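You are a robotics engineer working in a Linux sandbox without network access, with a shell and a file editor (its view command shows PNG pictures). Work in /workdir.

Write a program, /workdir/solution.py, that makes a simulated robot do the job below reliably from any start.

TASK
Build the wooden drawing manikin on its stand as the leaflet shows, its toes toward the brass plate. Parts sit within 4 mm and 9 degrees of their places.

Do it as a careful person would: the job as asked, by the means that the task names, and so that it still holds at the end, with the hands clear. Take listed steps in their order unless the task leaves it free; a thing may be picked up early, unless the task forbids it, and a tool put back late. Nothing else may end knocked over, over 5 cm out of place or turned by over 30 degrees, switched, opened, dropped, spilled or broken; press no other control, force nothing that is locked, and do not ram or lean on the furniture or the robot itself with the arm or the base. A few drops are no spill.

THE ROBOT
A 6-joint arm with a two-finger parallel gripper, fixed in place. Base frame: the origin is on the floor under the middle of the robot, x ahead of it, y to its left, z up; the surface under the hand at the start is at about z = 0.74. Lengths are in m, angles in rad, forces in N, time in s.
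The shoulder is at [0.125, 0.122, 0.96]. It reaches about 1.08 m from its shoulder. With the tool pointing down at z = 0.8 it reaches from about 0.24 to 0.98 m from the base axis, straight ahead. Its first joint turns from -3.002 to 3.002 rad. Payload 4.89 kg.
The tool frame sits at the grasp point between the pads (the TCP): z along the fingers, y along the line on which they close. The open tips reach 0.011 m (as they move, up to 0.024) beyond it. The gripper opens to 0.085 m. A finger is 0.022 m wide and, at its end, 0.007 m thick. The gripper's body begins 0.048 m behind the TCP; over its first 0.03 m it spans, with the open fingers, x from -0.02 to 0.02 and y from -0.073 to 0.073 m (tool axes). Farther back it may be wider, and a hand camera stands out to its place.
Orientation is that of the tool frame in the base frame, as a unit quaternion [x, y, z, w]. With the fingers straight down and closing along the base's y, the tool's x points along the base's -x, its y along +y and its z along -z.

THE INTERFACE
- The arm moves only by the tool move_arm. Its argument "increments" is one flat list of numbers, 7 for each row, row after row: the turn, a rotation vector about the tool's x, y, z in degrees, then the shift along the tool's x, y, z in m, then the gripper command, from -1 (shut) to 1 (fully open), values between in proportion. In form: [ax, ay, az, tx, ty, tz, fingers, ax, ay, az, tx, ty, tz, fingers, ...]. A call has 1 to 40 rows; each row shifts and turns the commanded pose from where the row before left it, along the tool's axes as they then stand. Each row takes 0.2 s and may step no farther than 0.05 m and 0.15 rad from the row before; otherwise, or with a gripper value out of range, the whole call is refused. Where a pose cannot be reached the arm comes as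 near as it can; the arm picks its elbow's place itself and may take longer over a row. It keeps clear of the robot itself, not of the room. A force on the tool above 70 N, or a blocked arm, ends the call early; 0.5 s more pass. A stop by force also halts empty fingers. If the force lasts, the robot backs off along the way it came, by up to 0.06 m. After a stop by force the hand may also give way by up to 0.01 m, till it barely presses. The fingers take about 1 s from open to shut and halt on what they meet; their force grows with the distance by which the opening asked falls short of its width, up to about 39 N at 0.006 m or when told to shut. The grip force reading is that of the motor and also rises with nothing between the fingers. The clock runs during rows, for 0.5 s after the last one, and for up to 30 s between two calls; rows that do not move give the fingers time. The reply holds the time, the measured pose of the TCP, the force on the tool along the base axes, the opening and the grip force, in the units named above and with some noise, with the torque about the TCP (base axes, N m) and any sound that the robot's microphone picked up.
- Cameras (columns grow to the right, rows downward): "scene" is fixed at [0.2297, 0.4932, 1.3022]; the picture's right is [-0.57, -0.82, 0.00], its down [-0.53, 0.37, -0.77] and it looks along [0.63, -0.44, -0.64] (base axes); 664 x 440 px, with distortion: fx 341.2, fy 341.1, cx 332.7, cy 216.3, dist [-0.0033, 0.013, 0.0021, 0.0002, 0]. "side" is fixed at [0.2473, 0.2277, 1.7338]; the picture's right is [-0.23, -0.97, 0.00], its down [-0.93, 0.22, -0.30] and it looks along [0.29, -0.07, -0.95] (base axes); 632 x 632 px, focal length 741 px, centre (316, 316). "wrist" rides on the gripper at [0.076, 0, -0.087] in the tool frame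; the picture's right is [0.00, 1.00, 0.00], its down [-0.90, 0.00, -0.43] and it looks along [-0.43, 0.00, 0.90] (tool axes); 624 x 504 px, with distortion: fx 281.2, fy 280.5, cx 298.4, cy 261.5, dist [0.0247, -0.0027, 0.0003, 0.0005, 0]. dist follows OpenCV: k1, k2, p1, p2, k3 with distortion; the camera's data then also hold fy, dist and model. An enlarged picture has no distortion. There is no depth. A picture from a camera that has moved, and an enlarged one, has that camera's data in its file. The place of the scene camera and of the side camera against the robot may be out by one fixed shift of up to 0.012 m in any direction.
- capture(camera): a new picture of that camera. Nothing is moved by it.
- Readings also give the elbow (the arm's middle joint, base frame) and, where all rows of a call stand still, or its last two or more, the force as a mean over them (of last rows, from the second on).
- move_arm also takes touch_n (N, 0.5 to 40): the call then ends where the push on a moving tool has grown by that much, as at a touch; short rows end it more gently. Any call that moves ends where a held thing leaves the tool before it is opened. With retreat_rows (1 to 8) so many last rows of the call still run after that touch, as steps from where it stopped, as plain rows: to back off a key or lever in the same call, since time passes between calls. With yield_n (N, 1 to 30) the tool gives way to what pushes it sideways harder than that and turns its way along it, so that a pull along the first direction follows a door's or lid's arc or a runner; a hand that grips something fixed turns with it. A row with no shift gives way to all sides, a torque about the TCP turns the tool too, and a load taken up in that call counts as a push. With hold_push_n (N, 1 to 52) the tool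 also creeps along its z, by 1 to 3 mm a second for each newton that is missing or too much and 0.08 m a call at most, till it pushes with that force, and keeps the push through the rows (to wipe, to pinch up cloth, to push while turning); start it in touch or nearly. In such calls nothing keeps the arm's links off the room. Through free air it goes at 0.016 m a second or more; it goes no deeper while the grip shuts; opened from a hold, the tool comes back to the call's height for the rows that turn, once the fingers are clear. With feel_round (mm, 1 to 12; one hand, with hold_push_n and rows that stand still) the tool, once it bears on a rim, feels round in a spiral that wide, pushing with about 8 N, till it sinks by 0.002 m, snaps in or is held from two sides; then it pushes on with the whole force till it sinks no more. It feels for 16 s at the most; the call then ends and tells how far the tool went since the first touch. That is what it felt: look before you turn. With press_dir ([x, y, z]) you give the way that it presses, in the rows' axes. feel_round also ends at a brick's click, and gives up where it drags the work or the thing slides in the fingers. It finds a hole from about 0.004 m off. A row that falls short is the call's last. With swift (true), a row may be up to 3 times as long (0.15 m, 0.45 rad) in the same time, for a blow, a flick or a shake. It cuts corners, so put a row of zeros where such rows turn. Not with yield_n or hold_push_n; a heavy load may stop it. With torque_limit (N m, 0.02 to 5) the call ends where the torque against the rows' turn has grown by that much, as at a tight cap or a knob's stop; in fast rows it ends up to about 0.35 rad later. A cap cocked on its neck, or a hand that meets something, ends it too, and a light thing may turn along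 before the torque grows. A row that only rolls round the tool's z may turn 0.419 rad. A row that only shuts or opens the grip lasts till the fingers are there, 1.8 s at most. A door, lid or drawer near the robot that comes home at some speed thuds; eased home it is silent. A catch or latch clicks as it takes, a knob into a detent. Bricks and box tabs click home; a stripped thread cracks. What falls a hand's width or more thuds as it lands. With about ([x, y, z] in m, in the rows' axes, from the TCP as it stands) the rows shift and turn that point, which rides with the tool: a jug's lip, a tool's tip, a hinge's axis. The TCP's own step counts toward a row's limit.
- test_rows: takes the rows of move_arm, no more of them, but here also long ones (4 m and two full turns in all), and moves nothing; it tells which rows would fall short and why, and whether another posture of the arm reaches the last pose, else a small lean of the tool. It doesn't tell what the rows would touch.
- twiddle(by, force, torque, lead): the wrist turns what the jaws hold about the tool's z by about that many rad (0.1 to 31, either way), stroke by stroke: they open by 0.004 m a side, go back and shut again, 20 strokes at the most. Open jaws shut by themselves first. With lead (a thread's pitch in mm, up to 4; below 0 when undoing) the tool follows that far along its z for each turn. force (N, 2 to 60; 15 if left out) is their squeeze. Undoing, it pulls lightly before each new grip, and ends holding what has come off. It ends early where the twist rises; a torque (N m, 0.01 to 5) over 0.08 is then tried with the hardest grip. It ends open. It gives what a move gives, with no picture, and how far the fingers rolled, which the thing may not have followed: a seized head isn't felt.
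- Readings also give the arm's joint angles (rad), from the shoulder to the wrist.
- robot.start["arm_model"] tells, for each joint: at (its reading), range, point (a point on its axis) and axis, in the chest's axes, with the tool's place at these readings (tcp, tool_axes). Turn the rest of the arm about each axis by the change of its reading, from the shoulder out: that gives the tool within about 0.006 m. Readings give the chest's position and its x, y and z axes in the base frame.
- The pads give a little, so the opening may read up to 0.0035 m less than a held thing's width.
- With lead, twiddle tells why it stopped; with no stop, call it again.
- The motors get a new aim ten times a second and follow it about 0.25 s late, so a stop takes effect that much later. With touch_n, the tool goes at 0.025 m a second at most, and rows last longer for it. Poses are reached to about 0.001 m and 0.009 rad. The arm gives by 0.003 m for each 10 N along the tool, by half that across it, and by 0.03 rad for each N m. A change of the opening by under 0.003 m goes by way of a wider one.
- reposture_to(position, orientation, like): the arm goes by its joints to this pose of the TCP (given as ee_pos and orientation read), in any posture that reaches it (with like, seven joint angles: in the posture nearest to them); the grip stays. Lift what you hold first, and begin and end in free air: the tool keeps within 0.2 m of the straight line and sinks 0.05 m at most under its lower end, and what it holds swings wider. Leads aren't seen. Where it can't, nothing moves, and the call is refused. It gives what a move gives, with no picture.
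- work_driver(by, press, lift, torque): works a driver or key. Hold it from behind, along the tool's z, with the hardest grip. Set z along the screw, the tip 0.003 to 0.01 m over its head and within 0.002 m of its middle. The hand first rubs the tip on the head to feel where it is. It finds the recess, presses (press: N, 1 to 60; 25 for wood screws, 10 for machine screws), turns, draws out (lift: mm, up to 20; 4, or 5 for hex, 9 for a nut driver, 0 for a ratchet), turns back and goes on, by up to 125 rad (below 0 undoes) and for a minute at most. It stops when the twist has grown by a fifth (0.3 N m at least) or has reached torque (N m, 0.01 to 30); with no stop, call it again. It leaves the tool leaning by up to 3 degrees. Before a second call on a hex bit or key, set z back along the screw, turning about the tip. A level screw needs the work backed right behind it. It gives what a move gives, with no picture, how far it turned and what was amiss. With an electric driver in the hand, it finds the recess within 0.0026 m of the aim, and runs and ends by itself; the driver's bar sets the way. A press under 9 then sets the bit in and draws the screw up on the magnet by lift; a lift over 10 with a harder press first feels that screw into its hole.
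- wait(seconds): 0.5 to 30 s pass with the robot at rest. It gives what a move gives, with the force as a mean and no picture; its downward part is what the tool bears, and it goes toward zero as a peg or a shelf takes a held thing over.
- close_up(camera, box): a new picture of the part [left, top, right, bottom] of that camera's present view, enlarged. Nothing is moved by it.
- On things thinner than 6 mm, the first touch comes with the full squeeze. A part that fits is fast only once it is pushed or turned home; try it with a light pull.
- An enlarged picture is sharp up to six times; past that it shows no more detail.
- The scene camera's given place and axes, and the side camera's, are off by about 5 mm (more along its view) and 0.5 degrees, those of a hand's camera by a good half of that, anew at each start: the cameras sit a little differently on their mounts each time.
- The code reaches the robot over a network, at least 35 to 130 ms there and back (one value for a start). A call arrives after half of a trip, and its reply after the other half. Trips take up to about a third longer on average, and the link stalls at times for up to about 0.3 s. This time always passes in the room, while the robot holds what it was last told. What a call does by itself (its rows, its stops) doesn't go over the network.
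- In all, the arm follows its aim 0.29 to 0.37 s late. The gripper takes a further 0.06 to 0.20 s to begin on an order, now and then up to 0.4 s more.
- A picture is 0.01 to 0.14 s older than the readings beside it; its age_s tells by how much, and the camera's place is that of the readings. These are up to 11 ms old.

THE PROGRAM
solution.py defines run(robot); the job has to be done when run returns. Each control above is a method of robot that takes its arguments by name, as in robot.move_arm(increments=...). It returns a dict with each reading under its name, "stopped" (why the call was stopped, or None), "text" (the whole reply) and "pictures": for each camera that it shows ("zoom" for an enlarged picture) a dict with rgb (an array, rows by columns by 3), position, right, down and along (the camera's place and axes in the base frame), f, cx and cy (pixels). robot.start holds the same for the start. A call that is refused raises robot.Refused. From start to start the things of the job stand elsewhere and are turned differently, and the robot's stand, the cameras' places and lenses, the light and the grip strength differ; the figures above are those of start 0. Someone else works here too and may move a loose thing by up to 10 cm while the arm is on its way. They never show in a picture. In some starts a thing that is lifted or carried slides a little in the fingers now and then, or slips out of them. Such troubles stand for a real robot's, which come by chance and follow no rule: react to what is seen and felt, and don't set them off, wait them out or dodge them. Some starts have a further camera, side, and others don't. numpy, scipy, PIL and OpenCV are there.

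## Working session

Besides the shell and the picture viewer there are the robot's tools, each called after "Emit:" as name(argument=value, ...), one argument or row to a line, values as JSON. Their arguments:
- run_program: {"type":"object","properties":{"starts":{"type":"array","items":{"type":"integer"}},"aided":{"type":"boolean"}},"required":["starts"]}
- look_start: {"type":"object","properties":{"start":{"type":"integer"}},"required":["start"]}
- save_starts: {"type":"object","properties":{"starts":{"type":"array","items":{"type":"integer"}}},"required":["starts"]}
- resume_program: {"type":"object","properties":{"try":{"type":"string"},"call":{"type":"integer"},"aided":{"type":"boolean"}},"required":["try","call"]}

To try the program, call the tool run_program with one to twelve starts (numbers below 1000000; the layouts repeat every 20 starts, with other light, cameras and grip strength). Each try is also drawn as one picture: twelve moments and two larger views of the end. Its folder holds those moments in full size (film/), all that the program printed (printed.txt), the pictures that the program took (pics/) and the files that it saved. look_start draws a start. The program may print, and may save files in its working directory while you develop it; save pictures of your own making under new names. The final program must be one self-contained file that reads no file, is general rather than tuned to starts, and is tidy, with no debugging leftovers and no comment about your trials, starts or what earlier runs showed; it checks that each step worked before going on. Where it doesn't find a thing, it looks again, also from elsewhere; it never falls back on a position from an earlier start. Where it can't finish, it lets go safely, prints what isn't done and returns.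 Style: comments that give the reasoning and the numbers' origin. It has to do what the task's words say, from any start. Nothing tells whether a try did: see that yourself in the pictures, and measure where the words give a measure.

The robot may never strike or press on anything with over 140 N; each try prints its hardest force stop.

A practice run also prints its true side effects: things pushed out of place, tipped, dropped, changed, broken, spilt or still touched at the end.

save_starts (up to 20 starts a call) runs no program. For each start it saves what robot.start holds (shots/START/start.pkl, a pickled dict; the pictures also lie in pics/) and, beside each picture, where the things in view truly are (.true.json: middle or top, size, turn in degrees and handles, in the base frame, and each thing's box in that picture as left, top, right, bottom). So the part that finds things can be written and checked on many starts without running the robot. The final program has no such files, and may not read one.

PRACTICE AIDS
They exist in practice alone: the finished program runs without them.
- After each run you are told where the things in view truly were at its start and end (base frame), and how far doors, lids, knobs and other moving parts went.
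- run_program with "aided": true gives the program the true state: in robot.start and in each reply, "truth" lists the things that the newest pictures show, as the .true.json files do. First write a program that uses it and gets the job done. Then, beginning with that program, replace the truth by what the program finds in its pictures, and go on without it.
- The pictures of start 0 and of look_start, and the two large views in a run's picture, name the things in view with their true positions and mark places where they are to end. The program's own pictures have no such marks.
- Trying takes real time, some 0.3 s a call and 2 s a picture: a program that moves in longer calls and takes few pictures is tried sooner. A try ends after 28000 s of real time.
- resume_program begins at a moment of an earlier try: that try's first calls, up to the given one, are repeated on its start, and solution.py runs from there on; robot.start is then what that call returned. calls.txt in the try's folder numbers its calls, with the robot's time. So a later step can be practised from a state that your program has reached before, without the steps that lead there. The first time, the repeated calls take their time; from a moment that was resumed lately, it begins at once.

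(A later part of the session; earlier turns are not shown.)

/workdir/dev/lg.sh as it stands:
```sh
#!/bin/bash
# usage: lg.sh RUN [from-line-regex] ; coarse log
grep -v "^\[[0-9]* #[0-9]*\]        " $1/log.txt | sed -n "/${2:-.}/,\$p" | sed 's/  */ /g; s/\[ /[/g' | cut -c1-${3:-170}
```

View /workdir/pics/a.png

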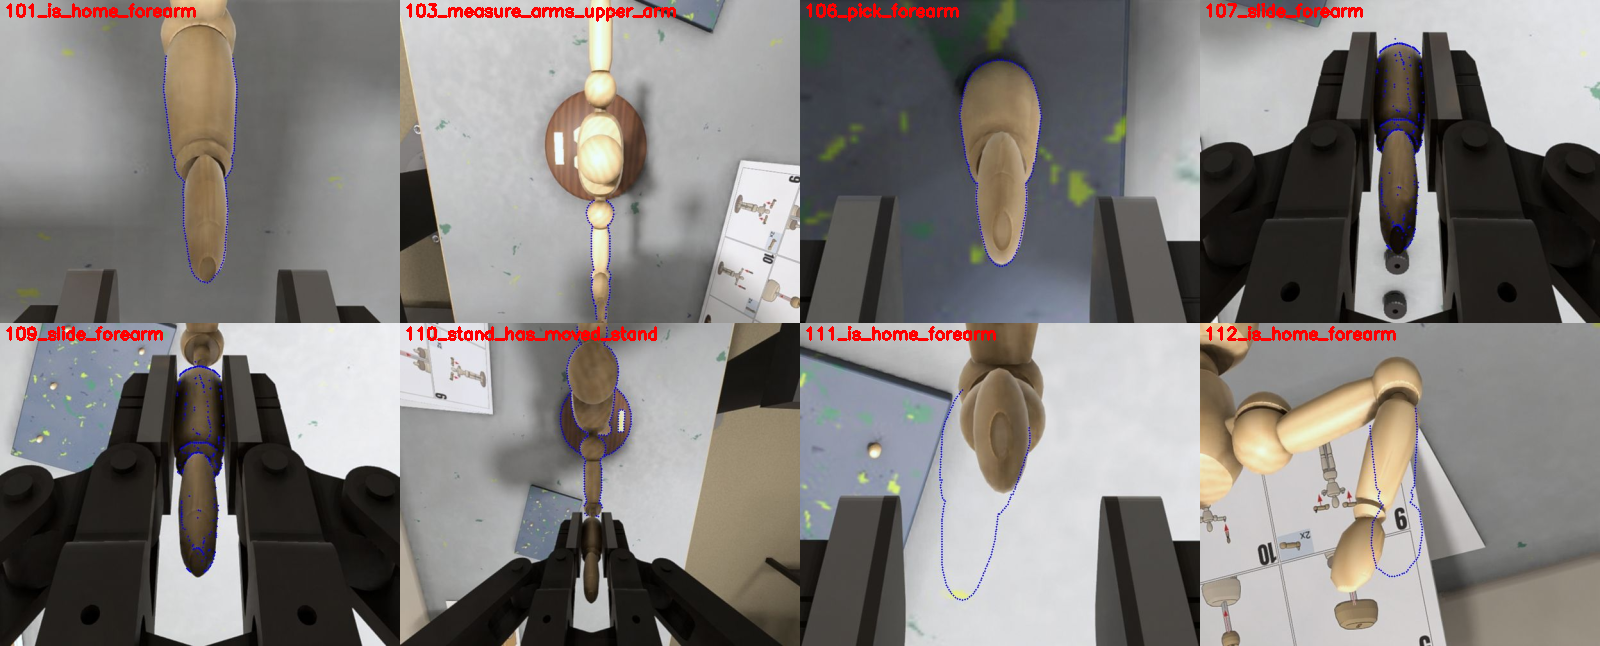

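```bash
cd /workdir; f(){ sed 's/  */ /g; s/\[ /[/g' | cut -c1-175; }; dev/lg.sh runs/013_start12 . 175 | grep -E "MEASURE|measure_stand|\] stand|SLID|insert|SET|TROUBLE" | head -n 40; echo; sed -n '/===== upper arm/,$p' runs/013_start12/log.txt | f | head -n 42; echo; echo ---16; sed -n '/===== shin/,$p' runs/013_start16/log.txt | f | head -n 22
```

```text
[48 #17] MEASURE STAND
[94 #34] fit1 measure_stand stand [-0.65 -0.67 0.14 0. 0. -0.4 ] match 0.86 worst 0.76 3358 T [0.2 -0.2 -0.6] [-1.92 -0.68 -1.18 -0.1 0.06 0.02]
[94 #34] stand [598.82 -180.79 856.64] -39.4 table 740.14
[306 #109] insert -> True calls 2 [-0.26 -0.02 -0.11]
[334 #121] SET DOWN [617. -54. 740.] 0
[418 #143] fit32 SLID foot [0.59 0.89] gap 46.6 T [-1.2 1.3 -4.4] by [-1.01 0.84 -4.28] swing -1.0 T [-0.2 0.4 -0.1]
[450 #152] insert -> True calls 2 [0.28 -0.09 0.29]
[519 #173] insert -> True calls 2 [-0.04 0.1 0.07]
[586 #197] insert -> False calls 6 [2.07 -1.16 12.87]
[658 #224] insert -> False calls 24 [-1. -0.81 12.79]
[695 #237] insert -> True calls 10 [-0.43 -0.69 0.08]
[765 #258] insert -> True calls 2 [0.04 0.11 0.26]
[812 #276] MEASURE STAND
[858 #293] fit68 measure_stand stand [-0.24 -0.13 -0. 0. 0. -1.65] match 0.79 worst 0.67 3050 T [0. 0.3 -0.6] [0. 0. 0. 0. 0. 0.]
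[858 #293] stand [597.96 -180.3 856.64] -40.7 table 740.14
[894 #301] insert -> True calls 2 [0.62 0.19 -0.01]
[936 #316] fit76 SLID pelvis [0.38 0.84] gap 31.9 T [0.8 -0.5 -0.5] by [0.56 -0.48 -0.04] swing 4.5 T [0.2 0. -0.4]
[980 #324] insert -> True calls 5 [-0.23 0.55 0.43]
[993 #330] MEASURE STAND
[1025 #347] fit81 measure_stand stand [0.59 -1.63 0. 0. 0. -1.58] match 0.79 worst 0.69 3676 T [-0.1 -0.1 -0.6] [0. 0. 0. 0. 0. 0.]
[1026 #347] stand [598.13 -179.89 856.64] -40.6 table 740.14
[1078 #363] insert -> True calls 2 [0.25 -0.05 0.01]
[1133 #381] insert -> True calls 2 [0.23 0.19 -0.17]
[1181 #399] insert -> True calls 2 [0.65 0.15 -0.36]
[1269 #425] insert -> False calls 6 [0.17 0.55 12.32]
[1371 #449] insert -> False calls 21 [1.37 0.16 12.24]
[1724 #511] insert -> True calls 59 [-1.5 -2.88 2.57]
[1744 #518] TROUBLE in step : the upper arm did not stay on
[2031 #665] TROUBLE in step : not to be found: upper arm

[1187 #402] ===== upper arm
[1191 #404] fit95 measure_arms chest [0.32 -0.2 -0.01 0.02 0.01 0.06] match 0.95 116 T [-0.1 0.7 -0.7]
[1191 #404] arms chest [0.3 -0.2] 0.1
[1192 #404] pick upper arm [292. -258. 752.] lean 0 grip cost 0 w 15 pitch 0 site in tool [-2.77 -0. 18.25]
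[1197 #406] fingers reach pick gap 23.6 F [0.2, -0.3, -0.5] z 1.0185 
[1200 #408] fit96 pick upper arm [0.44 -0.04 0.01 0. 0. -0.06] match 0.97 191 T [0. -0.4 -0.4]
[1207 #411] fingers pick _ gap 14.8 F [0.0, 0.4, -0.8] z 0.7657 
[1224 #415] fit97 held upper arm [0.41 0.41] gap 14.8 T [-1. -1.3 -0.9]
[1228 #416] fit98 stand_has_moved stand [0.52 -0.88 0. 0. 0. -0.23] match 0.96 23
[1234 #418] fit99 held upper arm [0.42 0.42] gap 14.8 T [-1.3 -1.9 -1.4]
[1238 #419] fit100 stand_has_moved stand [0.09 -0.49 -0. 0. 0. -0.29] match 0.94 93
[1240 #420] feel [0.54 -0.04 12.82] F [0.18 -0.18 -0.26] 
[1247 #421] feel [0.33 -0.1 10.52] F [0.09 0.21 -0.3 ] TOUCH 
[1252 #422] insert [0.33 -0.1 10.52] F [0.34 -0.21 0.23] 
[1259 #423] feel [0.22 -0.54 10.09] F [0.21 -1.01 0.7 ] TOUCH 
[1264 #424] insert [0.09 -0.43 10.12] F [0.3 -0.37 1.5 ] 
[1269 #425] follow [0.17 0.55 12.32] F [-0.26 0.07 0. ] 
[1269 #425] insert -> False calls 6 [0.17 0.55 12.32]
[1273 #427] fit101 held upper arm [0.4 0.4] gap 14.8 T [-2.1 -1.5 -1.1]
[1276 #428] fit102 stand_has_moved stand [0.2 -0.4 -0. 0. 0. -0.22] match 0.93 92
[1278 #429] feel [-0.1 -0.26 12.25] F [0.31 0.12 -0.26] 
[1283 #430] feel [-0.34 -0.6 10.15] F [0.62 -0.26 1.4 ] TOUCH 
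[1287 #431] insert [-0.41 -0.52 10.15] F [0.07 -0.61 0.99] 
[1294 #432] feel [-0.46 -0.3 9.65] F [1.2 -0.94 2. ] TOUCH 
[1299 #433] insert [-0.53 -0.23 9.75] F [0.71 -0.87 1.31] 
[1303 #434] insert [0.41 -0.09 9.75] F [-0.24 -0.34 0.4 ] 
[1310 #435] feel [0.35 -0.79 9.25] F [0.53 -0.47 1.4 ] TOUCH 
[1315 #436] insert [0.28 -0.91 9.25] F [0.34 -0.27 1.4 ] 
[1319 #437] follow [0.28 -0.17 12.6 ] F [-0.25 0.13 -0.04] 
[1320 #438] feel [-1.77 -0.08 12.6 ] F [-0.21 -0.17 0.04] 
[1325 #439] feel [-1.73 -0.21 9.65] F [0.42 0.89 0.4 ] TOUCH 
[1330 #440] insert [-1.72 -0.06 9.65] F [0.06 -0.26 0.28] 
[1336 #441] feel [-1.93 -0.95 8.95] F [0.66 -0.62 1.2 ] TOUCH 
[1340 #442] insert [-1.99 -0.87 9.05] F [0.35 -0.18 1.26] 
[1343 #443] follow [-1.73 0.34 12. ] F [-0.03 0.31 -0.31] 
[1345 #444] feel [1.87 0.13 12.1 ] F [0.1 0.07 -0.12] 
[1350 #445] feel [1.61 -0.11 9.75] F [0.07 -0.08 0.5 ] TOUCH 
[1355 #446] insert [1.61 -0.11 9.75] F [0.02 -0.41 0.67] 
[1363 #447] feel [1.46 -0.78 9.27] F [1.05 -2. 1.7 ] TOUCH 
[1368 #448] insert [1.3 -0.83 9.34] F [0.16 -0.62 0.78] 
[1371 #449] follow [1.37 0.16 12.24] F [-0.05 -0.05 -0.02] 
[1371 #449] insert -> False calls 21 [1.37 0.16 12.24]

---16
[489 #183] ===== shin
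[495 #183] pick shin [726. -134. 786.] lean 0 grip cost 13 w 19.6 pitch 30 site in tool [5.67 -0. 15.82]
[504 #185] fingers reach pick gap 28.6 F [0.4, 0.1, 0.5] z 0.9243 
[505 #186] fit35 stand_has_moved stand [0. 0. 0. 0. 0. 0.] match 0.00 0
[509 #188] fit36 pick shin [-0.09 -0.09 0.01 0. 0. -1.64] match 0.97 193 T [0.3 0.2 0. ]
[515 #191] fingers pick _ gap 19.3 F [0.1, 1.4, -0.2] z 0.8016 
[529 #194] ! follow reach place gap 0.0 F [-0.5, -0.9, -0.2] z 1.0561 STOP stopped in row 13: the held thing left the tool; the commanded pose is now the measured one {'heard'
[529 #194] TROUBLE in step : the arm did not arrive (stopped in row 13: the held thing left the tool; the commanded pose is now the measured one)
[529 #194] ===== shin
[529 #194] UNLOAD gap 0.0 [681. -158. 1056.]
[531 #195] ! unload _ step gap 0.0 F [0.4, 0.0, -0.7] z 1.057 {'heard': 'thud, thud'}
[532 #196] fingers let_go unload gap 27.9 F [0.2, 0.0, 0.6] z 1.057 
[533 #197] TROUBLE in unload : the shin slipped out of the fingers
[533 #197] FORGET shin [684. -157. 1041.]
[533 #197] ===== shin
[533 #197] scan [684. -157.] 0 missing 1
[536 #199] fingers scan _ gap 84.8 F [0.2, 0.2, -0.5] z 1.1315 
[548 #208] fit37 identify shin [0.01 -3.8 0. 0. 0. -0.21] match 0.03 worst 0.00 94 T [195.3 64. 12. ]
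[548 #208] identify [665. -157.] -> none
[548 #208] identify [551. -266.] -> none
[548 #208] identify [640. -109.] -> none
[548 #208] identify [597. -104.] -> none
```

```bash
cd /workdir; ls; wc -l src/*.py dev/*.py; cat src/a_base.py src/b_kin.py src/c_arm.py
```

```text
__pycache__
ba0.py
dev
lib0.py
pics
runs
sheet.py
shots
solution.py
src
start0
t1.py
tr.py
   104 src/a_base.py
    71 src/b_kin.py
   113 src/c_arm.py
   172 src/d_shapes.py
   255 src/e_fit.py
   204 src/f_plan.py
   203 src/g_find.py
   320 src/h_look.py
   405 src/i_job.py
    28 dev/collect.py
    18 dev/data.py
   105 dev/dbg.py
    49 dev/dry.py
    20 dev/env.py
     3 dev/exp1.py
     7 dev/kt.py
   241 dev/old_job.py
    13 dev/ov.py
    26 dev/parts0.py
    63 dev/parts1.py
    20 dev/plan20.py
   100 dev/shape.py
    51 dev/slide0.py
    34 dev/stand.py
    21 dev/stand2.py
     4 dev/sub.py
    12 dev/t10.py
     9 dev/t11.py
    17 dev/t2.py
    25 dev/t3.py
    34 dev/t4.py
     7 dev/t5.py
    19 dev/t6.py
    13 dev/t7.py
     8 dev/t8.py
    21 dev/t9.py
    24 dev/t_fit.py
    19 dev/t_plan.py
    13 dev/truthy.py
  2871 total
"""Build the wooden drawing manikin on its stand.

Lengths are in mm and angles in degrees unless a name says otherwise; a pose is a 4 x 4 matrix.
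"""
import functools
import itertools

import cv2
import numpy as np
from scipy.spatial import ConvexHull
from scipy.spatial.transform import Rotation


class Trouble(Exception):
    """A step did not work out; the text says which."""


class Lost(Trouble):
    """A part is not where it was thought to be."""

    def __init__(self, thing, text):
        super().__init__(f"the {thing.kind} {text}")
        self.thing = thing


class Hopeless(Exception):
    """Looking and trying again has not helped."""


# ---------------------------------------------------------------- poses

def frame(turn=np.eye(3), place=(0, 0, 0)):
    pose = np.eye(4)
    pose[:3, :3] = turn
    pose[:3, 3] = place
    return pose


def shift(x, y, z):
    return frame(place=(x, y, z))


def twist(v):
    """The pose with shift v[:3] and rotation vector v[3:] (rad)."""
    return frame(cv2.Rodrigues(np.asarray(v[3:6], float))[0], v[:3])


def about(axis, degrees):
    v = np.zeros(6)
    v[3 + "xyz".index(axis)] = np.radians(degrees)
    return twist(v)


def upright(place, yaw):
    return shift(*place) @ about("z", yaw)


def inverse(pose):
    return frame(pose[:3, :3].T, -pose[:3, :3].T @ pose[:3, 3])


def moved(pose, points):
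    return np.asarray(points, float) @ pose[:3, :3].T + pose[:3, 3]


def rotvec(pose):
    return Rotation.from_matrix(pose[:3, :3]).as_rotvec()


def yaw_of(pose):
    return np.degrees(np.arctan2(pose[1, 0] - pose[0, 1], pose[0, 0] + pose[1, 1]))


def lean_of(pose):
    return np.degrees(np.arccos(np.clip(pose[2, 2], -1, 1)))


def wrapped(degrees, period=360):
    return (degrees + period / 2) % period - period / 2


def apart(a, b):
    """Distance and angle between two poses."""
    step = inverse(a) @ b
    return np.linalg.norm(step[:3, 3]), np.degrees(np.linalg.norm(rotvec(step)))


def unit(v):
    return np.asarray(v, float) / np.linalg.norm(v)


def pointing(azimuth, tilt):
    """The tool pointing down, its camera side toward the azimuth, its body leaning that way by tilt."""
    return about("z", azimuth) @ about("y", tilt) @ about("x", 180)


def line(a, b, step, turn=7.0):
    """Poses from a (left out) straight to b, no more than step and turn apart."""
    length, angle = apart(a, b)
    count = int(max(1, np.ceil(length / step - 1e-6), np.ceil(angle / turn - 1e-6)))
    spin = rotvec(inverse(a) @ b)
    return [shift(*(b[:3, 3] - a[:3, 3]) * t) @ a @ twist(np.r_[0, 0, 0, spin * t])
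            for t in np.arange(1, count + 1) / count]

# ---------------------------------------------------------------- the arm's kinematics

class Kinematics:
    """Closed-form kinematics of the arm in the elbow-up, wrist-down posture in which it starts."""

    def __init__(self, start):
        model = start["arm_model"]
        point, axis = np.array(model["point"]) * 1000, np.array(model["axis"])
        across, outward, tool = axis[1], -axis[5], axis[6]
        tcp = np.array(model["tcp"]) * 1000
        self.chest = frame(Rotation.from_matrix(np.array(start["chest axes"]).T).as_matrix(),
                           np.array(start["chest position"]) * 1000) @ shift(*point[0][:2], point[1][2])
        self.upper = np.linalg.norm(np.cross(point[3] - point[1], across))
        self.fore = np.linalg.norm(np.cross(point[4] - point[3], across))
        self.offset = (point[5] - point[0]) @ across
        self.wrist = (point[6] - point[5]) @ outward
        self.hand = (tcp - point[5]) @ tool
        # 0.06 rad inside each joint's range leaves room for the small corrections near a goal.
        self.limits = np.delete(np.array(model["range"]), 2, 0) + [0.06, -0.06]

    def joints(self, pose):
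        """The six joint angles (rad) for a pose of the TCP, or None if it is out of reach."""
        pose = inverse(self.chest) @ pose
        x, z = pose[:3, 0], pose[:3, 2]
        centre = pose[:3, 3] - self.hand * z
        radius = np.hypot(centre[0], centre[1])
        if radius < self.offset + 50:
            return None
        q1 = np.arctan2(centre[1], centre[0]) - np.arcsin(self.offset / radius)
        ahead, across = np.array([np.cos(q1), np.sin(q1), 0]), np.array([-np.sin(q1), np.cos(q1), 0])
        if abs(across @ z) > 0.9:
            return None
        outward = unit(np.cross(z, across))
        wrist = centre - self.wrist * outward
        r, h = wrist @ ahead, wrist[2]
        bend = (r * r + h * h - self.upper ** 2 - self.fore ** 2) / (2 * self.upper * self.fore)
        # An elbow straighter than 0.3 rad is too near the singular, stretched arm.
        if not -1 < bend < np.cos(0.3):
            return None
        q3 = np.arccos(bend)
        q2 = np.arctan2(r, h) - np.arctan2(self.fore * np.sin(q3), self.upper + self.fore * bend)
        q4 = q2 + q3 - np.arctan2(-outward[2], outward @ ahead)
        q = np.array([q1, q2, q3, q4, np.arccos(across @ z), np.arctan2(np.cross(x, outward) @ z, -outward @ x)])
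        return q if np.all((q > self.limits[:, 0]) & (q < self.limits[:, 1])) else None

    def chain(self, q):
        """The TCP's pose, and the arm's links as (end, end, radius)."""
        turned = self.chest @ about("z", np.degrees(q[0]))
        upper = turned @ about("y", np.degrees(q[1]))
        fore = upper @ shift(0, 0, self.upper) @ about("y", np.degrees(q[2]))
        wrist = fore @ shift(0, self.offset, self.fore) @ about("y", -np.degrees(q[3]))
        hand = wrist @ shift(self.wrist, 0, 0) @ about("x", 90 - np.degrees(q[4])) @ pointing(180 - np.degrees(q[5]), 0)
        # The tubes and joint housings of a UR5e: 40 mm in radius from the forearm on, 58 mm before it.
        links = [(upper, (0, self.offset, 0), (0, self.offset, self.upper), 58),
                 (fore, (0, -10, 0), (0, self.offset + 20, 0), 58),
                 (fore, (0, 7, 0), (0, 7, self.fore), 42),
                 (fore, (0, -25, self.fore), (0, self.offset, self.fore), 42),
                 (wrist, (-25, 0, 0), (self.wrist, 0, 0), 42),
                 (hand, (0, 0, -25), (0, 0, 70), 42)]
        return hand @ shift(0, 0, self.hand), [(*moved(pose, [a, b]), radius) for pose, a, b, radius in links]

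    def swing(self, a, b, step):
        """Poses from a (left out) to b along a straight line in the joints, which never winds a joint past its end."""
        qa, qb = self.joints(a), self.joints(b)
        if qa is None or qb is None:
            return None
        samples = [self.chain(qa + (qb - qa) * t)[0] for t in np.linspace(0, 1, 7)]
        spans = np.array([apart(p, q) for p, q in zip(samples, samples[1:])]).max(0) * 6
        count = int(max(1, np.ceil(spans[0] / step), np.ceil(spans[1] / 8)))
        return [self.chain(qa + (qb - qa) * t)[0] for t in np.arange(1, count) / count] + [b]

# ---------------------------------------------------------------- the arm and its camera

OPEN = 85.0


class View:
    """One undistorted picture of the wrist camera, with the tool's pose and opening as it was taken."""

    def __init__(self, picture, tool, gap):
        self.rgb, self.tool, self.gap = picture["rgb"], tool, gap
        self.f = picture["f"]
        self.centre = np.array([picture["cx"], picture["cy"]]) - 0.5   # pixel centres lie on whole numbers
        self.size = np.array(self.rgb.shape[1::-1])

    def without(self, cast):
        """Take a colour cast out."""
        self.rgb = np.clip(self.rgb / cast, 0, 255).round().astype(np.uint8)
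        return self

    def pixels(self, points):
        """Where points, given in the camera's frame, lie in the picture."""
        return self.f * points[..., :2] / np.maximum(points[..., 2:], 1.0) + self.centre

    def rays(self, pixels):
        return np.c_[(pixels - self.centre) / self.f, np.ones(len(pixels))]


class Arm:
    """Turns lists of poses into the robot's rows, and keeps track of the pose that is commanded."""

    # The arm stays within 1 mm and 0.009 rad of its aim, about evenly spread.
    SCATTER = np.diag([0.5 ** 2] * 3 + [0.004 ** 2] * 3)

    def __init__(self, robot):
        self.robot = robot
        self.kin = Kinematics(robot.start)
        self.note(robot.start)
        self.aim, self.aim_doubt, self.opening = self.pose, self.SCATTER, OPEN
        self.lens, self.cast = robot.start["pictures"]["wrist"], np.ones(3)
        axes = np.c_[self.lens["right"], self.lens["down"], self.lens["along"]]
        self.mount = inverse(self.pose) @ frame(Rotation.from_matrix(axes).as_matrix(),
                                                np.array(self.lens["position"]) * 1000)

    def note(self, reply):
        self.pose = frame(Rotation.from_quat(reply["orientation"]).as_matrix(), np.array(reply["ee_pos"]) * 1000)
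        self.gap = reply["finger_gap"] * 1000
        self.force = np.array(reply.get("mean force", reply["force"]))

    def send(self, poses, **options):
        """One call of move_arm. Tells how it ended: "done", "touch", or in the robot's own words."""
        rows, before = [], self.aim
        for pose in poses:
            step = inverse(before) @ pose
            rows += [*np.degrees(rotvec(step)), *step[:3, 3] / 1000, self.opening / OPEN * 2 - 1]
            before = pose
        reply = self.robot.move_arm(increments=[float(v) for v in rows], **options)
        self.note(reply)
        stopped = reply["stopped"] or next((key for key in reply if "out of reach" in key), None)
        if not stopped:
            back = inverse(poses[-1]) @ self.aim
            carry = np.kron(np.eye(2), back[:3, :3])
            carry[:3, 3:] = np.cross(back[:3, 3], back[:3, :3].T).T
            self.aim, self.aim_doubt = poses[-1], carry @ self.aim_doubt @ carry.T + 0.03 * self.SCATTER
            return "done"
        if "as much as was asked" in stopped:
            # After a touch the aim lies on the rows' line, as far along as the tool got.
            way = unit(poses[-1][:3, 3] - self.aim[:3, 3])
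            self.aim = shift(*way * (way @ (self.pose[:3, 3] - self.aim[:3, 3]))) @ self.aim
            return "touch"
        self.aim, self.aim_doubt = self.pose, 4 * self.SCATTER
        return stopped

    def follow(self, poses):
        """Go through free air. Two still rows at the end make up for the arm's lag of 0.37 s."""
        poses = list(poses) + [poses[-1]] * 2
        for first in range(0, len(poses), 40):
            ending = self.send(poses[first:first + 40])
            if ending != "done":
                raise Trouble(f"the arm did not arrive ({ending})")
        # Rows are steps from an aim that no reading gives, so a Kalman filter learns it from the poses reached.
        miss = inverse(self.aim) @ self.pose
        gain = self.aim_doubt @ np.linalg.inv(self.aim_doubt + self.SCATTER)
        self.aim = self.aim @ twist(gain @ np.r_[miss[:3, 3], rotvec(miss)])
        self.aim_doubt = (np.eye(6) - gain) @ self.aim_doubt

    def go(self, goal, step=20):
        self.follow(line(self.aim, goal, step))

    def feel(self, goal, force, step=4):
        """Go straight to goal, unless the push on the tool grows by force (N) first. Tells whether it touched."""
        poses = line(self.aim, goal, step) + [goal] * 2
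        for first in range(0, len(poses), 40):
            ending = self.send(poses[first:first + 40], touch_n=force)
            if ending == "touch":
                return True
            if ending != "done":
                raise Trouble(f"the arm did not arrive ({ending})")
        return False

    def rest(self):
        """Stand still for the mean force, which is three times as steady as one reading."""
        self.note(self.robot.wait(seconds=0.5))

    def fingers(self, opening):
        """A row that only works the fingers lasts till they are there."""
        self.opening = min(opening, OPEN)
        self.send([self.aim])

    def picture(self, box=None):
        height, width = self.lens["rgb"].shape[:2]
        reply = self.robot.close_up(camera="wrist", box=[int(v) for v in box or (0, 0, width, height)])
        return View(reply["pictures"]["zoom"], self.pose, self.gap).without(self.cast)
```

```bash
cd /workdir; cat src/d_shapes.py src/e_fit.py
```

```text
# ---------------------------------------------------------------- the shapes of the kit
# The sizes were measured from enlarged pictures, to about 0.1 mm. A part's origin is the mouth of its
# socket, its z is up as it sits in the manikin, its x runs from shoulder to shoulder, the toes point to -y.

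class Piece:
    """A convex piece of a thing. Edges are looked for only between pieces of different colour."""

    def __init__(self, points, colour):
        self.points, self.colour = np.asarray(points, float), colour
        self.hull = ConvexHull(self.points)
        _, distinct = np.unique(np.round(self.hull.equations, 4), axis=0, return_index=True)
        self.planes = self.hull.equations[distinct]
        self.middle = (self.points.min(0) + self.points.max(0)) / 2
        self.radius = np.linalg.norm(self.points - self.middle, axis=1).max()

    def entry(self, origin, rays):
        """How far along each ray it is entered; infinite for a miss."""
        slope = rays @ self.planes[:, :3].T
        reach = -(self.planes[:, :3] @ origin + self.planes[:, 3]) / np.where(slope == 0, 1e-12, slope)
        enter = np.where(slope < 0, reach, -np.inf).max(1)
        leave = np.where(slope >= 0, reach, np.inf).min(1)
        return np.where((enter < leave) & (enter > 0), enter, np.inf)

    def skin(self, spacing):
        """Points all over its surface, about spacing apart."""
        points = []
        for corners in self.points[self.hull.simplices]:
            count = int(np.ceil(1.5 * np.linalg.norm(corners - np.roll(corners, 1, 0), axis=1).max() / spacing))
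            i, j = np.triu_indices(count + 1)
            points.append(np.c_[i, j - i, count - j] / count @ corners)
        points = np.vstack([self.points] + points)
        return points[np.unique(np.floor(points / spacing), axis=0, return_index=True)[1]]


class Shape:
    def __init__(self, pieces, spacing=2.5):
        self.pieces = pieces
        self.corners = np.vstack([piece.points for piece in pieces])
        self.cloud = np.vstack([piece.skin(spacing) for piece in pieces])
        self.low, self.high = self.corners.min(0), self.corners.max(0)
        self.middle, self.radius = (self.low + self.high) / 2, np.linalg.norm(self.high - self.low) / 2
        volumes = [piece.hull.volume for piece in pieces]
        self.mass_centre = np.average([piece.points.mean(0) for piece in pieces], axis=0, weights=volumes)


def turned(rings, colour="wood", at=np.eye(4), sides=32, squareness=2.0):
    """A piece through rings (z, radius) or (z, half width, half depth)."""
    angle = np.arange(sides) * 2 * np.pi / sides
    c, s = np.cos(angle), np.sin(angle)
    scale = (abs(c) ** squareness + abs(s) ** squareness) ** (-1 / squareness)
    points = [np.c_[ring[1] * c * scale, ring[-1] * s * scale, np.full(sides, ring[0])] for ring in rings]
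    return Piece(moved(at, np.vstack(points)), colour)


def block(rings, colour="wood", at=np.eye(4)):
    """A piece through rectangles (z, half width, half depth)."""
    return Piece(moved(at, [(i * x, j * y, z) for z, x, y in rings for i in (1, -1) for j in (1, -1)]), colour)


def peg(z, x=0):
    return turned([(z - 1, 3), (z + 8.2, 3), (z + 10, 1.6)], at=shift(x, 0, 0), sides=16)


def slot(z):
    return block([(z - 0.1, 2.25, 5.25), (z + 0.02, 2.25, 5.25)], "hole")


def sideways(z):
    return shift(0, 0, z) @ about("y", 90)


def stand_shape():
    pieces = [turned([(0, 70), (16, 70), (20, 65)], "dark", shift(0, -6, 0), sides=48),
              block([(20, 19.7, 5.7), (20.6, 19.7, 5.7)], "brass", shift(0, -56, 0)),
              block([(20, 2, 5), (229, 2, 5), (233, 0.6, 3)], "steel")]
    for x in (-16, 16):
        pieces += [block([(20, 4, 6), (24, 4, 6), (26, 3.3, 5.3)], at=shift(x, -19, 0)),
                   turned([(20, 3), (48, 3), (50, 1.6)], "steel", shift(x, 0, 0), sides=16)]
    return Shape(pieces, 3.0)


def chest_shape():
    pieces = [turned([(0, 18.9, 12.1), (13.9, 24.2, 14.2), (33.1, 28.7, 16.65), (39.2, 28.8, 16.95),
                      (46.2, 25.3, 15)], squareness=2.6),
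              turned([(46, 6.7), (57.15, 6.7)]), peg(57.15)]
    for side in (-1, 1):
        pieces += [turned([(23.3, 4.3), (26, 8.4), (29.7, 10.36), (34.07, 10.96)], at=shift(42 * side, 0, 0)),
                   block([(32, 4, 2.77), (42.6, 4, 2.77), (44.1, 3, 1.77)], at=shift(42 * side, 0, 0)),
                   turned([(25 * side, 4.5), (35 * side, 4.5)], at=sideways(29.2), sides=16)]
    return Shape(pieces)


LEAFLET_LEAN = np.tan(np.radians(30))   # its origin is the middle of its foot, and it leans back toward +y
SOLE = [(4.8, 11.8), (8.8, 6.9), (10.8, -27.1), (5.75, -34.9)]
SHAPES = {
    "stand": stand_shape(),
    "foot": Shape([Piece([(side * x, y, z) for x, y in SOLE for side in (1, -1) for z in (0, 11.7)], "wood"),
                   turned([(11, 6), (13.5, 8), (16.4, 8.5), (18.9, 8.06), (20, 7.05)]),
                   turned([(19.9, 3.2), (20.02, 3.2)], "hole", sides=16)]),
    "shin": Shape([turned([(0, 7.3), (3, 7.5), (33.4, 9.7), (44.3, 9.2), (46.1, 7.1)]),
                   turned([(46, 6.3), (49, 8.76), (52.5, 9.83), (56.1, 9.15), (58, 7.6)]), peg(58)]),
    "thigh": Shape([turned([(0, 9.27), (3.2, 9.98), (38.1, 12.36), (46.2, 11.25), (48.3, 8.7)]),
                    turned([(48.2, 7.5), (51.35, 10.08), (54.4, 11.02), (58.3, 10), (60, 8.14)], "dark"), peg(60)]),
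    "pelvis": Shape([turned([(0, 28.1, 14.7), (2.8, 28.7, 16.06), (11.2, 28.95, 16.1), (24, 25.2, 14),
                             (28, 19.7, 10.9)], squareness=2.6), slot(28)]),
    "waist ball": Shape([turned([(0, 9.6), (3.7, 12.1), (9, 13.2), (14, 12.15), (18, 9.5)]), slot(18)]),
    "chest": chest_shape(),
    "head": Shape([turned([(0, 7.17), (4.5, 10.26), (12.4, 12.8), (21.85, 14.3), (30, 13.45), (36, 10.54),
                           (39.2, 6), (40, 2.5)])]),
    "upper arm": Shape([turned([(0, 10.5), (2.7, 10.96), (8.2, 10.4), (11.95, 8.4), (13.7, 6.35), (15.66, 1.64)]),
                        turned([(8, 5.8), (16, 7.5), (36, 7.5), (47, 5.64)], at=sideways(7.62), sides=24),
                        turned([(0, 5.1), (3.1, 7.5), (8.4, 8.33), (14.57, 6.6)], at=shift(52, 0, 0)),
                        peg(14.57, 52)]),
    "forearm": Shape([turned([(0, 6.9), (2, 7.06), (13.9, 7.43), (33.8, 5.83), (35.9, 3.93)]),
                      turned([(35.8, 3.3), (38.3, 5.25), (40.8, 3.65)]),
                      turned([(40.8, 4.2, 2.8), (45.7, 7.8, 3.7), (52.7, 8.5, 3.7), (60.9, 7, 2.9), (65, 3, 1.06)],
                             sides=24)]),
    "rack": Shape([block([(0, 90, 60), (12, 90, 60)], "blue")], 4.0),
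    "leaflet": Shape([Piece([(x, y, z) for x in (-210, 210) for y, z in ((0, 0), (265 * LEAFLET_LEAN, 265), (195, 0))],
                            "paper")], 12.0),
}


EITHER_WAY, ROUND = (0, 180), range(0, 360, 15)
# The turns about its own z after which a part looks and fits the same.
ALIKE = {"foot": [0], "shin": ROUND, "thigh": ROUND, "pelvis": EITHER_WAY, "waist ball": EITHER_WAY,
         "chest": EITHER_WAY, "head": ROUND, "upper arm": [0], "forearm": EITHER_WAY}


class Thing:
    """A shape at a pose in the base frame."""

    def __init__(self, kind, pose):
        self.kind, self.shape, self.pose = kind, SHAPES[kind], pose

    @property
    def middle(self):
        return moved(self.pose, self.shape.middle)

    @property
    def corners(self):
        return moved(self.pose, self.shape.corners)


def fingertip(gap):
    """How far the tips reach beyond the TCP: the fingers swing on links 57.5 mm long, from 11 mm when open."""
    return np.sqrt(57.5 ** 2 - (gap / 2 - 5.5) ** 2) - 33


def hand_boxes(gap):
    """The hand as boxes (low corner, high corner) in the tool frame, for its half at y > 0."""
    tip, pad = fingertip(gap), gap / 2
    return np.array([[(-11, pad, tip - 38), (11, pad + 7.5, tip)],                  # pad
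                     [(-11, pad + 5, tip - 38), (11, pad + 13, tip - 8)],           # back of the finger
                     [(-14, pad + 1, tip - 55), (14, pad + 31, tip - 36)],          # knuckle
                     [(-20, pad / 2 + 3, -70), (20, pad + 16, tip - 48)],           # inner link
                     [(-14, pad, -95), (14, 56 + 0.4 * pad, tip - 55)],             # outer link
                     [(-20, -1, -95), (20, 40, -48)],                               # palm
                     [(-38, -1, -175), (38, 42, -78)],                              # body
                     [(-56, -1, -128), (-30, 20, -78)],                             # box on its back
                     [(30, -1, -140), (102, 20, -80)]])                             # camera and bracket


@functools.cache
def finger_pieces(gap):
    """What of the hand its own camera can see, a little oversize."""
    pieces = []
    for low, high in hand_boxes(gap)[:6] + np.array([[-1], [1]]):
        corners = np.array(list(itertools.product(*zip(low, high))))
        pieces += [Piece(corners * [1, side, 1], "hand") for side in (1, -1)]
    return pieces

# ---------------------------------------------------------------- fitting shapes to pictures

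def first_hit(pieces, origin, rays):
    """Which of the (piece, pose) each ray meets first; -1 for none."""
    nearest, which = np.full(len(rays), np.inf), np.full(len(rays), -1)
    rays = rays / np.linalg.norm(rays, axis=1, keepdims=True)
    for index, (piece, pose) in enumerate(pieces):
        offset = moved(pose, piece.middle) - origin
        near = np.flatnonzero(offset @ offset - (rays @ offset) ** 2 < piece.radius ** 2)
        if len(near):
            reach = piece.entry(moved(inverse(pose), origin), rays[near] @ pose[:3, :3])
            closer = reach < nearest[near]
            nearest[near[closer]], which[near[closer]] = reach[closer], index
    return which


def posed(things):
    return [(piece, thing.pose) for thing in things for piece in thing.shape.pieces]


def silhouette(view, camera, pieces):
    mask = np.zeros(view.rgb.shape[:2], np.uint8)
    for piece, pose in pieces:
        points = moved(inverse(camera) @ pose, piece.points)
        if points[:, 2].max() > 15:
            corners = np.clip(view.pixels(points), -3e4, 3e4).round().astype(np.int32)
            cv2.fillConvexPoly(mask, cv2.convexHull(corners), 1)
    return mask


def outline(view, camera, own, others, spacing):
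    """Points on the visible edges of the pieces in own: in the base frame, in the picture, normals, colours."""
    found = []
    for index, (piece, pose) in enumerate(own):
        points = moved(inverse(camera) @ pose, piece.points)
        if points[:, 2].min() < 15:
            continue
        pixels = view.pixels(points)
        ring = cv2.convexHull(pixels.astype(np.float32), returnPoints=False)[:, 0]
        sides = np.roll(pixels[ring], -1, 0) - pixels[ring]
        lengths = np.linalg.norm(sides, axis=1)
        ends = np.cumsum(lengths)
        along = np.arange(spacing / 2, ends[-1], spacing)
        side = np.searchsorted(ends, along)
        share = (1 - (ends[side] - along) / lengths[side])[:, None]
        a, b = points[ring[side]], points[np.roll(ring, -1)[side]]
        share = share / b[:, 2:] / ((1 - share) / a[:, 2:] + share / b[:, 2:])   # perspective
        spots = a + share * (b - a)
        at = view.pixels(spots)
        normals = sides[side, ::-1] * [1, -1] / lengths[side, None]
        normals *= np.sign(((at - pixels[ring].mean(0)) * normals).sum(1))[:, None]
        inside = np.all((at > 4) & (at < view.size - 5), axis=1)
        found.append((spots[inside], at[inside], normals[inside], np.full(inside.sum(), index)))
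    if not found:
        return np.zeros((0, 3)), np.zeros((0, 2)), np.zeros((0, 2)), []
    spots, at, normals, index = map(np.concatenate, zip(*found))
    pieces = own + others + [(piece, view.tool) for piece in finger_pieces(round(view.gap))]
    probes = np.vstack([at - 1.5 * normals, at + 2.5 * normals])
    within, beyond = np.split(first_hit(pieces, camera[:3, 3], view.rays(probes) @ camera[:3, :3].T), 2)
    colours = np.array([piece.colour for piece, _ in pieces] + ["none"])
    seen = (within == index) & (colours[beyond] != colours[index]) & (colours[beyond] != "hand")
    return moved(camera, spots[seen]), at[seen], normals[seen], colours[index[seen]]


def tones(rgb):
    """Yellowness, redness and brightness. Pale wood is yellow by 20 to 35 in light or shade; the rest by about 0."""
    return rgb @ np.array([[-0.6, 1, 1 / 3], [1.6, -1, 1 / 3], [-1, 0, 1 / 3]], np.float32)


# How much it speaks for a colour's edge that its inside is yellower, redder, brighter; or less so than its outside.
# This keeps an outline off the rim of the shadow next to it, which is the sharper edge in brightness alone.
EDGE_SIGNS = {"wood": (1, 0, 0.12, 0, 0, 0.02), "brass": (1, 0, 0.12, 0, 0, 0.02), "dark": (0, 1, 0.02, 0.5, 0, 0.04),
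              "hole": (0, 0, 0.03, 0.3, 0, 0.3), "steel": (0, 0, 0.15, 0.5, 0.5, 0.15),
              "blue": (0, 0, 0.02, 0.3, 1, 0.1)}


def edges_across(view, at, normals, colours, reach):
    """The four clearest edges within reach pixels along each normal: their offsets, and their strengths (0 to 1)."""
    blur = max(0.8, reach / 10)
    picture = cv2.GaussianBlur(view.rgb.astype(np.float32), (0, 0), blur)
    step = 0.6 * blur
    offsets = np.arange(-int(reach / step) - 3, int(reach / step) + 4) * step
    colour = 0
    for aside in (-1.5, 0, 1.5):   # three lines side by side quieten the grain of wood and sensor
        scan = (at + aside * blur * normals[:, ::-1] * [1, -1])[:, None] + offsets[:, None] * normals[:, None]
        colour = colour + cv2.remap(picture, scan.astype(np.float32), None, cv2.INTER_LINEAR,
                                    borderMode=cv2.BORDER_REPLICATE) / 3
    slope = np.linalg.norm(colour[:, 2:] - colour[:, :-2], axis=2)
    inward = tones(colour[:, :-4] - colour[:, 4:])
    signs = np.array([EDGE_SIGNS[name] for name in colours])
    change = (np.maximum(np.dstack([inward, -inward]), 0) * signs[:, None]).sum(2)
    before, here, after = slope[:, :-2], slope[:, 1:-1], slope[:, 2:]
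    change = np.where((here > before) & (here >= after), change, 0)
    place = offsets[2:-2] + step * np.clip((before - after) / 2 / np.minimum(before - 2 * here + after, -1e-6), -1, 1)
    best = np.argsort(-change, axis=1)[:, :4]
    change = np.take_along_axis(change, best, 1)
    strength = change ** 2 / (change ** 2 + 3 ** 2) * change / np.maximum(change[:, :1], 1e-6)
    return np.take_along_axis(place, best, 1), strength


class Fit:
    """Moves a rigid group of things, and if asked the camera's mount, till their edges lie on those in the views.

    freedom is how far the group may be off (x, y, z in mm, then turns about them in degrees), in the axes and
    about the origin of pivot; doubt is how far its edges may be off, in mm. The outcome: change (to be put before
    the things' poses), mount, match (the share of the expected edge that is found in its place), worst (that
    share in the view that agrees least) and points (how many points of the edge were in view).
    """

    def __init__(self, things, others, views, mount, pivot, freedom, doubt, mount_freedom=(0, 0)):
        self.things, self.others, self.views = things, posed(others), views
        self.pivot, self.given_mount = pivot, mount
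        # Each view may be off sideways by 0.15 mm (the readings' rounding), its edges by 0.4 px (glare, blur).
        self.scale = np.r_[freedom[:3], np.radians(freedom[3:]), [mount_freedom[0]] * 3,
                           [np.radians(mount_freedom[1])] * 3, [0.15, 0.15, 0.4] * len(views)]
        self.state = np.zeros(len(self.scale))
        while True:
            self.round(doubt)
            if doubt < 0.3:
                break
            doubt /= 2

    @property
    def change(self):
        return self.pivot @ twist((self.state * self.scale)[:6]) @ inverse(self.pivot)

    @property
    def mount(self):
        return self.given_mount @ twist((self.state * self.scale)[6:12])

    def measure(self, number, doubt):
        """For one view: the edges near the outline, and how the outline moves with the state."""
        view, values = self.views[number], self.state * self.scale
        column = 12 + 3 * number
        camera = view.tool @ self.mount @ shift(*values[column:column + 2], 0)
        own = [(piece, self.change @ pose) for piece, pose in posed(self.things)]
        spots, at, normals, colours = outline(view, camera, own, self.others, 5)
        if len(at) < 5:
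            return None
        local = moved(inverse(camera), spots)
        zoom = view.f / local[:, 2]
        pull = zoom[:, None] * np.c_[normals, -(normals * local[:, :2]).sum(1) / local[:, 2]]
        pivot = self.change @ self.pivot
        turned_pull = pull @ camera[:3, :3].T @ self.pivot[:3, :3]
        slope = np.zeros((len(at), len(values)))
        slope[:, :6] = np.c_[turned_pull, np.cross((spots - pivot[:3, 3]) @ self.pivot[:3, :3], turned_pull)]
        slope[:, 6:12] = -np.c_[pull, np.cross(local, pull)]
        slope[:, column:column + 3] = np.c_[-pull[:, :2], np.ones(len(at))]
        reach = max(3.0, 1.6 * doubt * np.median(zoom))
        offsets, strength = edges_across(view, at + values[column + 2] * normals, normals, colours, reach)
        # The shapes are good to 0.1 mm, an edge to 0.5 px; no view counts for more than 40 independent points.
        noise = np.hypot(0.5, 0.1 * zoom)
        return slope * self.scale, offsets, strength, np.full(len(at), reach), noise, \
            np.full(len(at), min(1, 40 / len(at)))

    def round(self, doubt):
        measured = [m for m in (self.measure(number, doubt) for number in range(len(self.views))) if m]
        self.match, self.worst, self.points = 0.0, 0.0, 0
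        if not measured:
            return
        slope, offsets, strength, reach, noise, share = map(np.concatenate, zip(*measured))
        step = np.zeros(len(self.state))
        for narrowing in (0.6, 0.6, 0.45, 0.45, 0.3, 0.3, 0.2, 0.2):
            # Each point is drawn to its edges by how near and how clear they are; one with none has no say.
            width = np.maximum(narrowing * reach, noise)
            miss = offsets - (slope @ step)[:, None]
            draw = strength * np.exp(-0.5 * (miss / width[:, None]) ** 2)
            total = draw.sum(1) + 1e-9
            weight = share * total / (total + 0.15) / np.maximum(noise, width / 2) ** 2
            normal = slope.T @ (slope * weight[:, None]) + np.eye(len(step))
            step = np.linalg.solve(normal, slope.T @ (weight * (draw * offsets).sum(1) / total) - self.state)
        self.state = self.state + step
        miss = np.abs(offsets - (slope @ step)[:, None])
        found = ((miss < 2 * noise[:, None]) & (strength > 0.2)).any(1)
        self.match, self.points = np.average(found, weights=share), len(found)
        self.worst = min(part.mean() for part in np.split(found, np.cumsum([len(m[0]) for m in measured])[:-1]))


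def sharp_edges(view):
    """A map that is 0 off thin edges. On them it is a complex number with twice their angle, so that an edge
    stays the same where light and dark swap, and with a size near 1 for a step of over 5 % in brightness."""
    picture = cv2.GaussianBlur(view.rgb.astype(np.float32), (0, 0), 1.6)
    square = ((cv2.Sobel(picture, -1, 1, 0) + 1j * cv2.Sobel(picture, -1, 0, 1)) ** 2).mean(2)
    steep, angle = np.sqrt(np.abs(square)), np.angle(square) / 2
    rows, columns = np.indices(steep.shape, np.float32)

    def beside(step):
        return np.maximum(*[cv2.remap(steep, columns + s * np.cos(angle), rows + s * np.sin(angle), cv2.INTER_LINEAR)
                            for s in (-step, step)])

    # Soft shading is as steep 4 px aside. At this blur, Sobel gives twice the height of a step.
    rise = (steep - beside(4)) / 2 / (picture.mean(2) + 25)
    return np.where((steep >= beside(1)) & (rise > 0.025), np.exp(2j * angle) * rise ** 2 / (rise ** 2 + 0.05 ** 2), 0)


class Likeness:
    """The sharp edges of a part as it lies in the fingers, as points in the tool frame. A later picture is held
    against these rather than against the shape, whose fit from one close picture may be 2 mm off along the view."""

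    def __init__(self, view, mount, shape, grip):
        self.mount, self.distance = mount, np.linalg.norm(moved(grip, shape.middle) - mount[:3, 3])
        part = [(piece, grip) for piece in shape.pieces]
        hand = [(piece, np.eye(4)) for piece in finger_pieces(round(view.gap))]
        margin = int(0.8 * view.f / self.distance) + 1   # the outline may lie 0.8 mm outside the expected one
        edges = sharp_edges(view) * cv2.dilate(silhouette(view, mount, part), np.ones((2 * margin - 1, 1)))
        rows, columns = np.nonzero(edges)
        at, marks = np.c_[columns, rows], edges[rows, columns]

        def depths(pieces, down=0):
            rays = view.rays(at + (0, down)) @ mount[:3, :3].T
            return np.min([piece.entry(moved(inverse(pose), mount[:3, 3]), rays @ pose[:3, :3])
                           for piece, pose in pieces], axis=0)

        depth, fingers = depths(part), depths(hand)
        depth = np.where(np.isinf(depth) & np.isinf(fingers), np.minimum(depths(part, margin), depths(part, -margin)), depth)
        # The pads let it move only up and down the picture, so edges that run across count most.
        weight = np.cumsum((depth < fingers) * np.abs(marks) * (1 + 3 * np.sin(np.angle(marks) / 2) ** 2))
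        chosen = np.searchsorted(weight, np.linspace(0.001, 0.999, 300) * weight[-1]) if weight.any() else []
        self.points = moved(mount, view.rays(at[chosen]) * depth[chosen, None]).astype(np.float32)
        self.marks = marks[chosen] / np.abs(marks[chosen])

    def agreement(self, view, edges, blur, motions):
        """For each motion, the share of the points that it brings within about blur (mm) of a like edge."""
        blur *= view.f / self.distance
        field = cv2.GaussianBlur(np.dstack([edges.real, edges.imag]).astype(np.float32), (0, 0), blur) * blur * 4
        poses = (inverse(self.mount) @ motions).astype(np.float32)
        at = view.pixels(self.points @ poses[:, :3, :3].transpose(0, 2, 1) + poses[:, None, :3, 3])
        found = cv2.remap(field, at.astype(np.float32), None, cv2.INTER_LINEAR)
        return np.clip(found[..., 0] * self.marks.real + found[..., 1] * self.marks.imag, 0, 1).mean(1)

    def slide(self, view):
        """The motion, in the tool frame, that the part has made since; None if it has clearly made none."""
        if not len(self.points):
            return None
        edges, down = sharp_edges(view), unit(-view.tool[2, :3] * (1, 0, 1))

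        def motions(values):
            """From rows of (down, level, swing about the middle of the pads)."""
            poses = np.tile(np.eye(4), (len(values), 1, 1))
            poses[:, :3, :3] = Rotation.from_rotvec(np.radians(values[:, 2:]) * (0, 1, 0)).as_matrix()
            poses[:, :3, 3] = values[:, :2] @ [down, np.cross(down, (0, 1, 0))]
            return shift(0, 0, 5) @ poses @ shift(0, 0, -5)

        def best(blur, values):
            # Where the picture leaves it open, the likelier motion is the one that gravity would give.
            scores = self.agreement(view, edges, blur, motions(values)) - np.abs(values) @ (0.002, 0.012, 0.005)
            return values[scores.argmax()], scores.max()

        def grid(*spans):
            return np.array(list(itertools.product(*[np.linspace(*span) for span in spans])))

        rough, score = best(0.4, grid((-6, 18, 41), (-8, 8, 17), (-24, 24, 17)))
        if score < best(0.4, np.zeros((1, 3)))[1] + 0.08:
            return None
        return motions(best(0.15, rough + grid((-1.2, 1.2, 13), (-1.5, 1.5, 13), (-3, 3, 13)))[0][None])[0]
```

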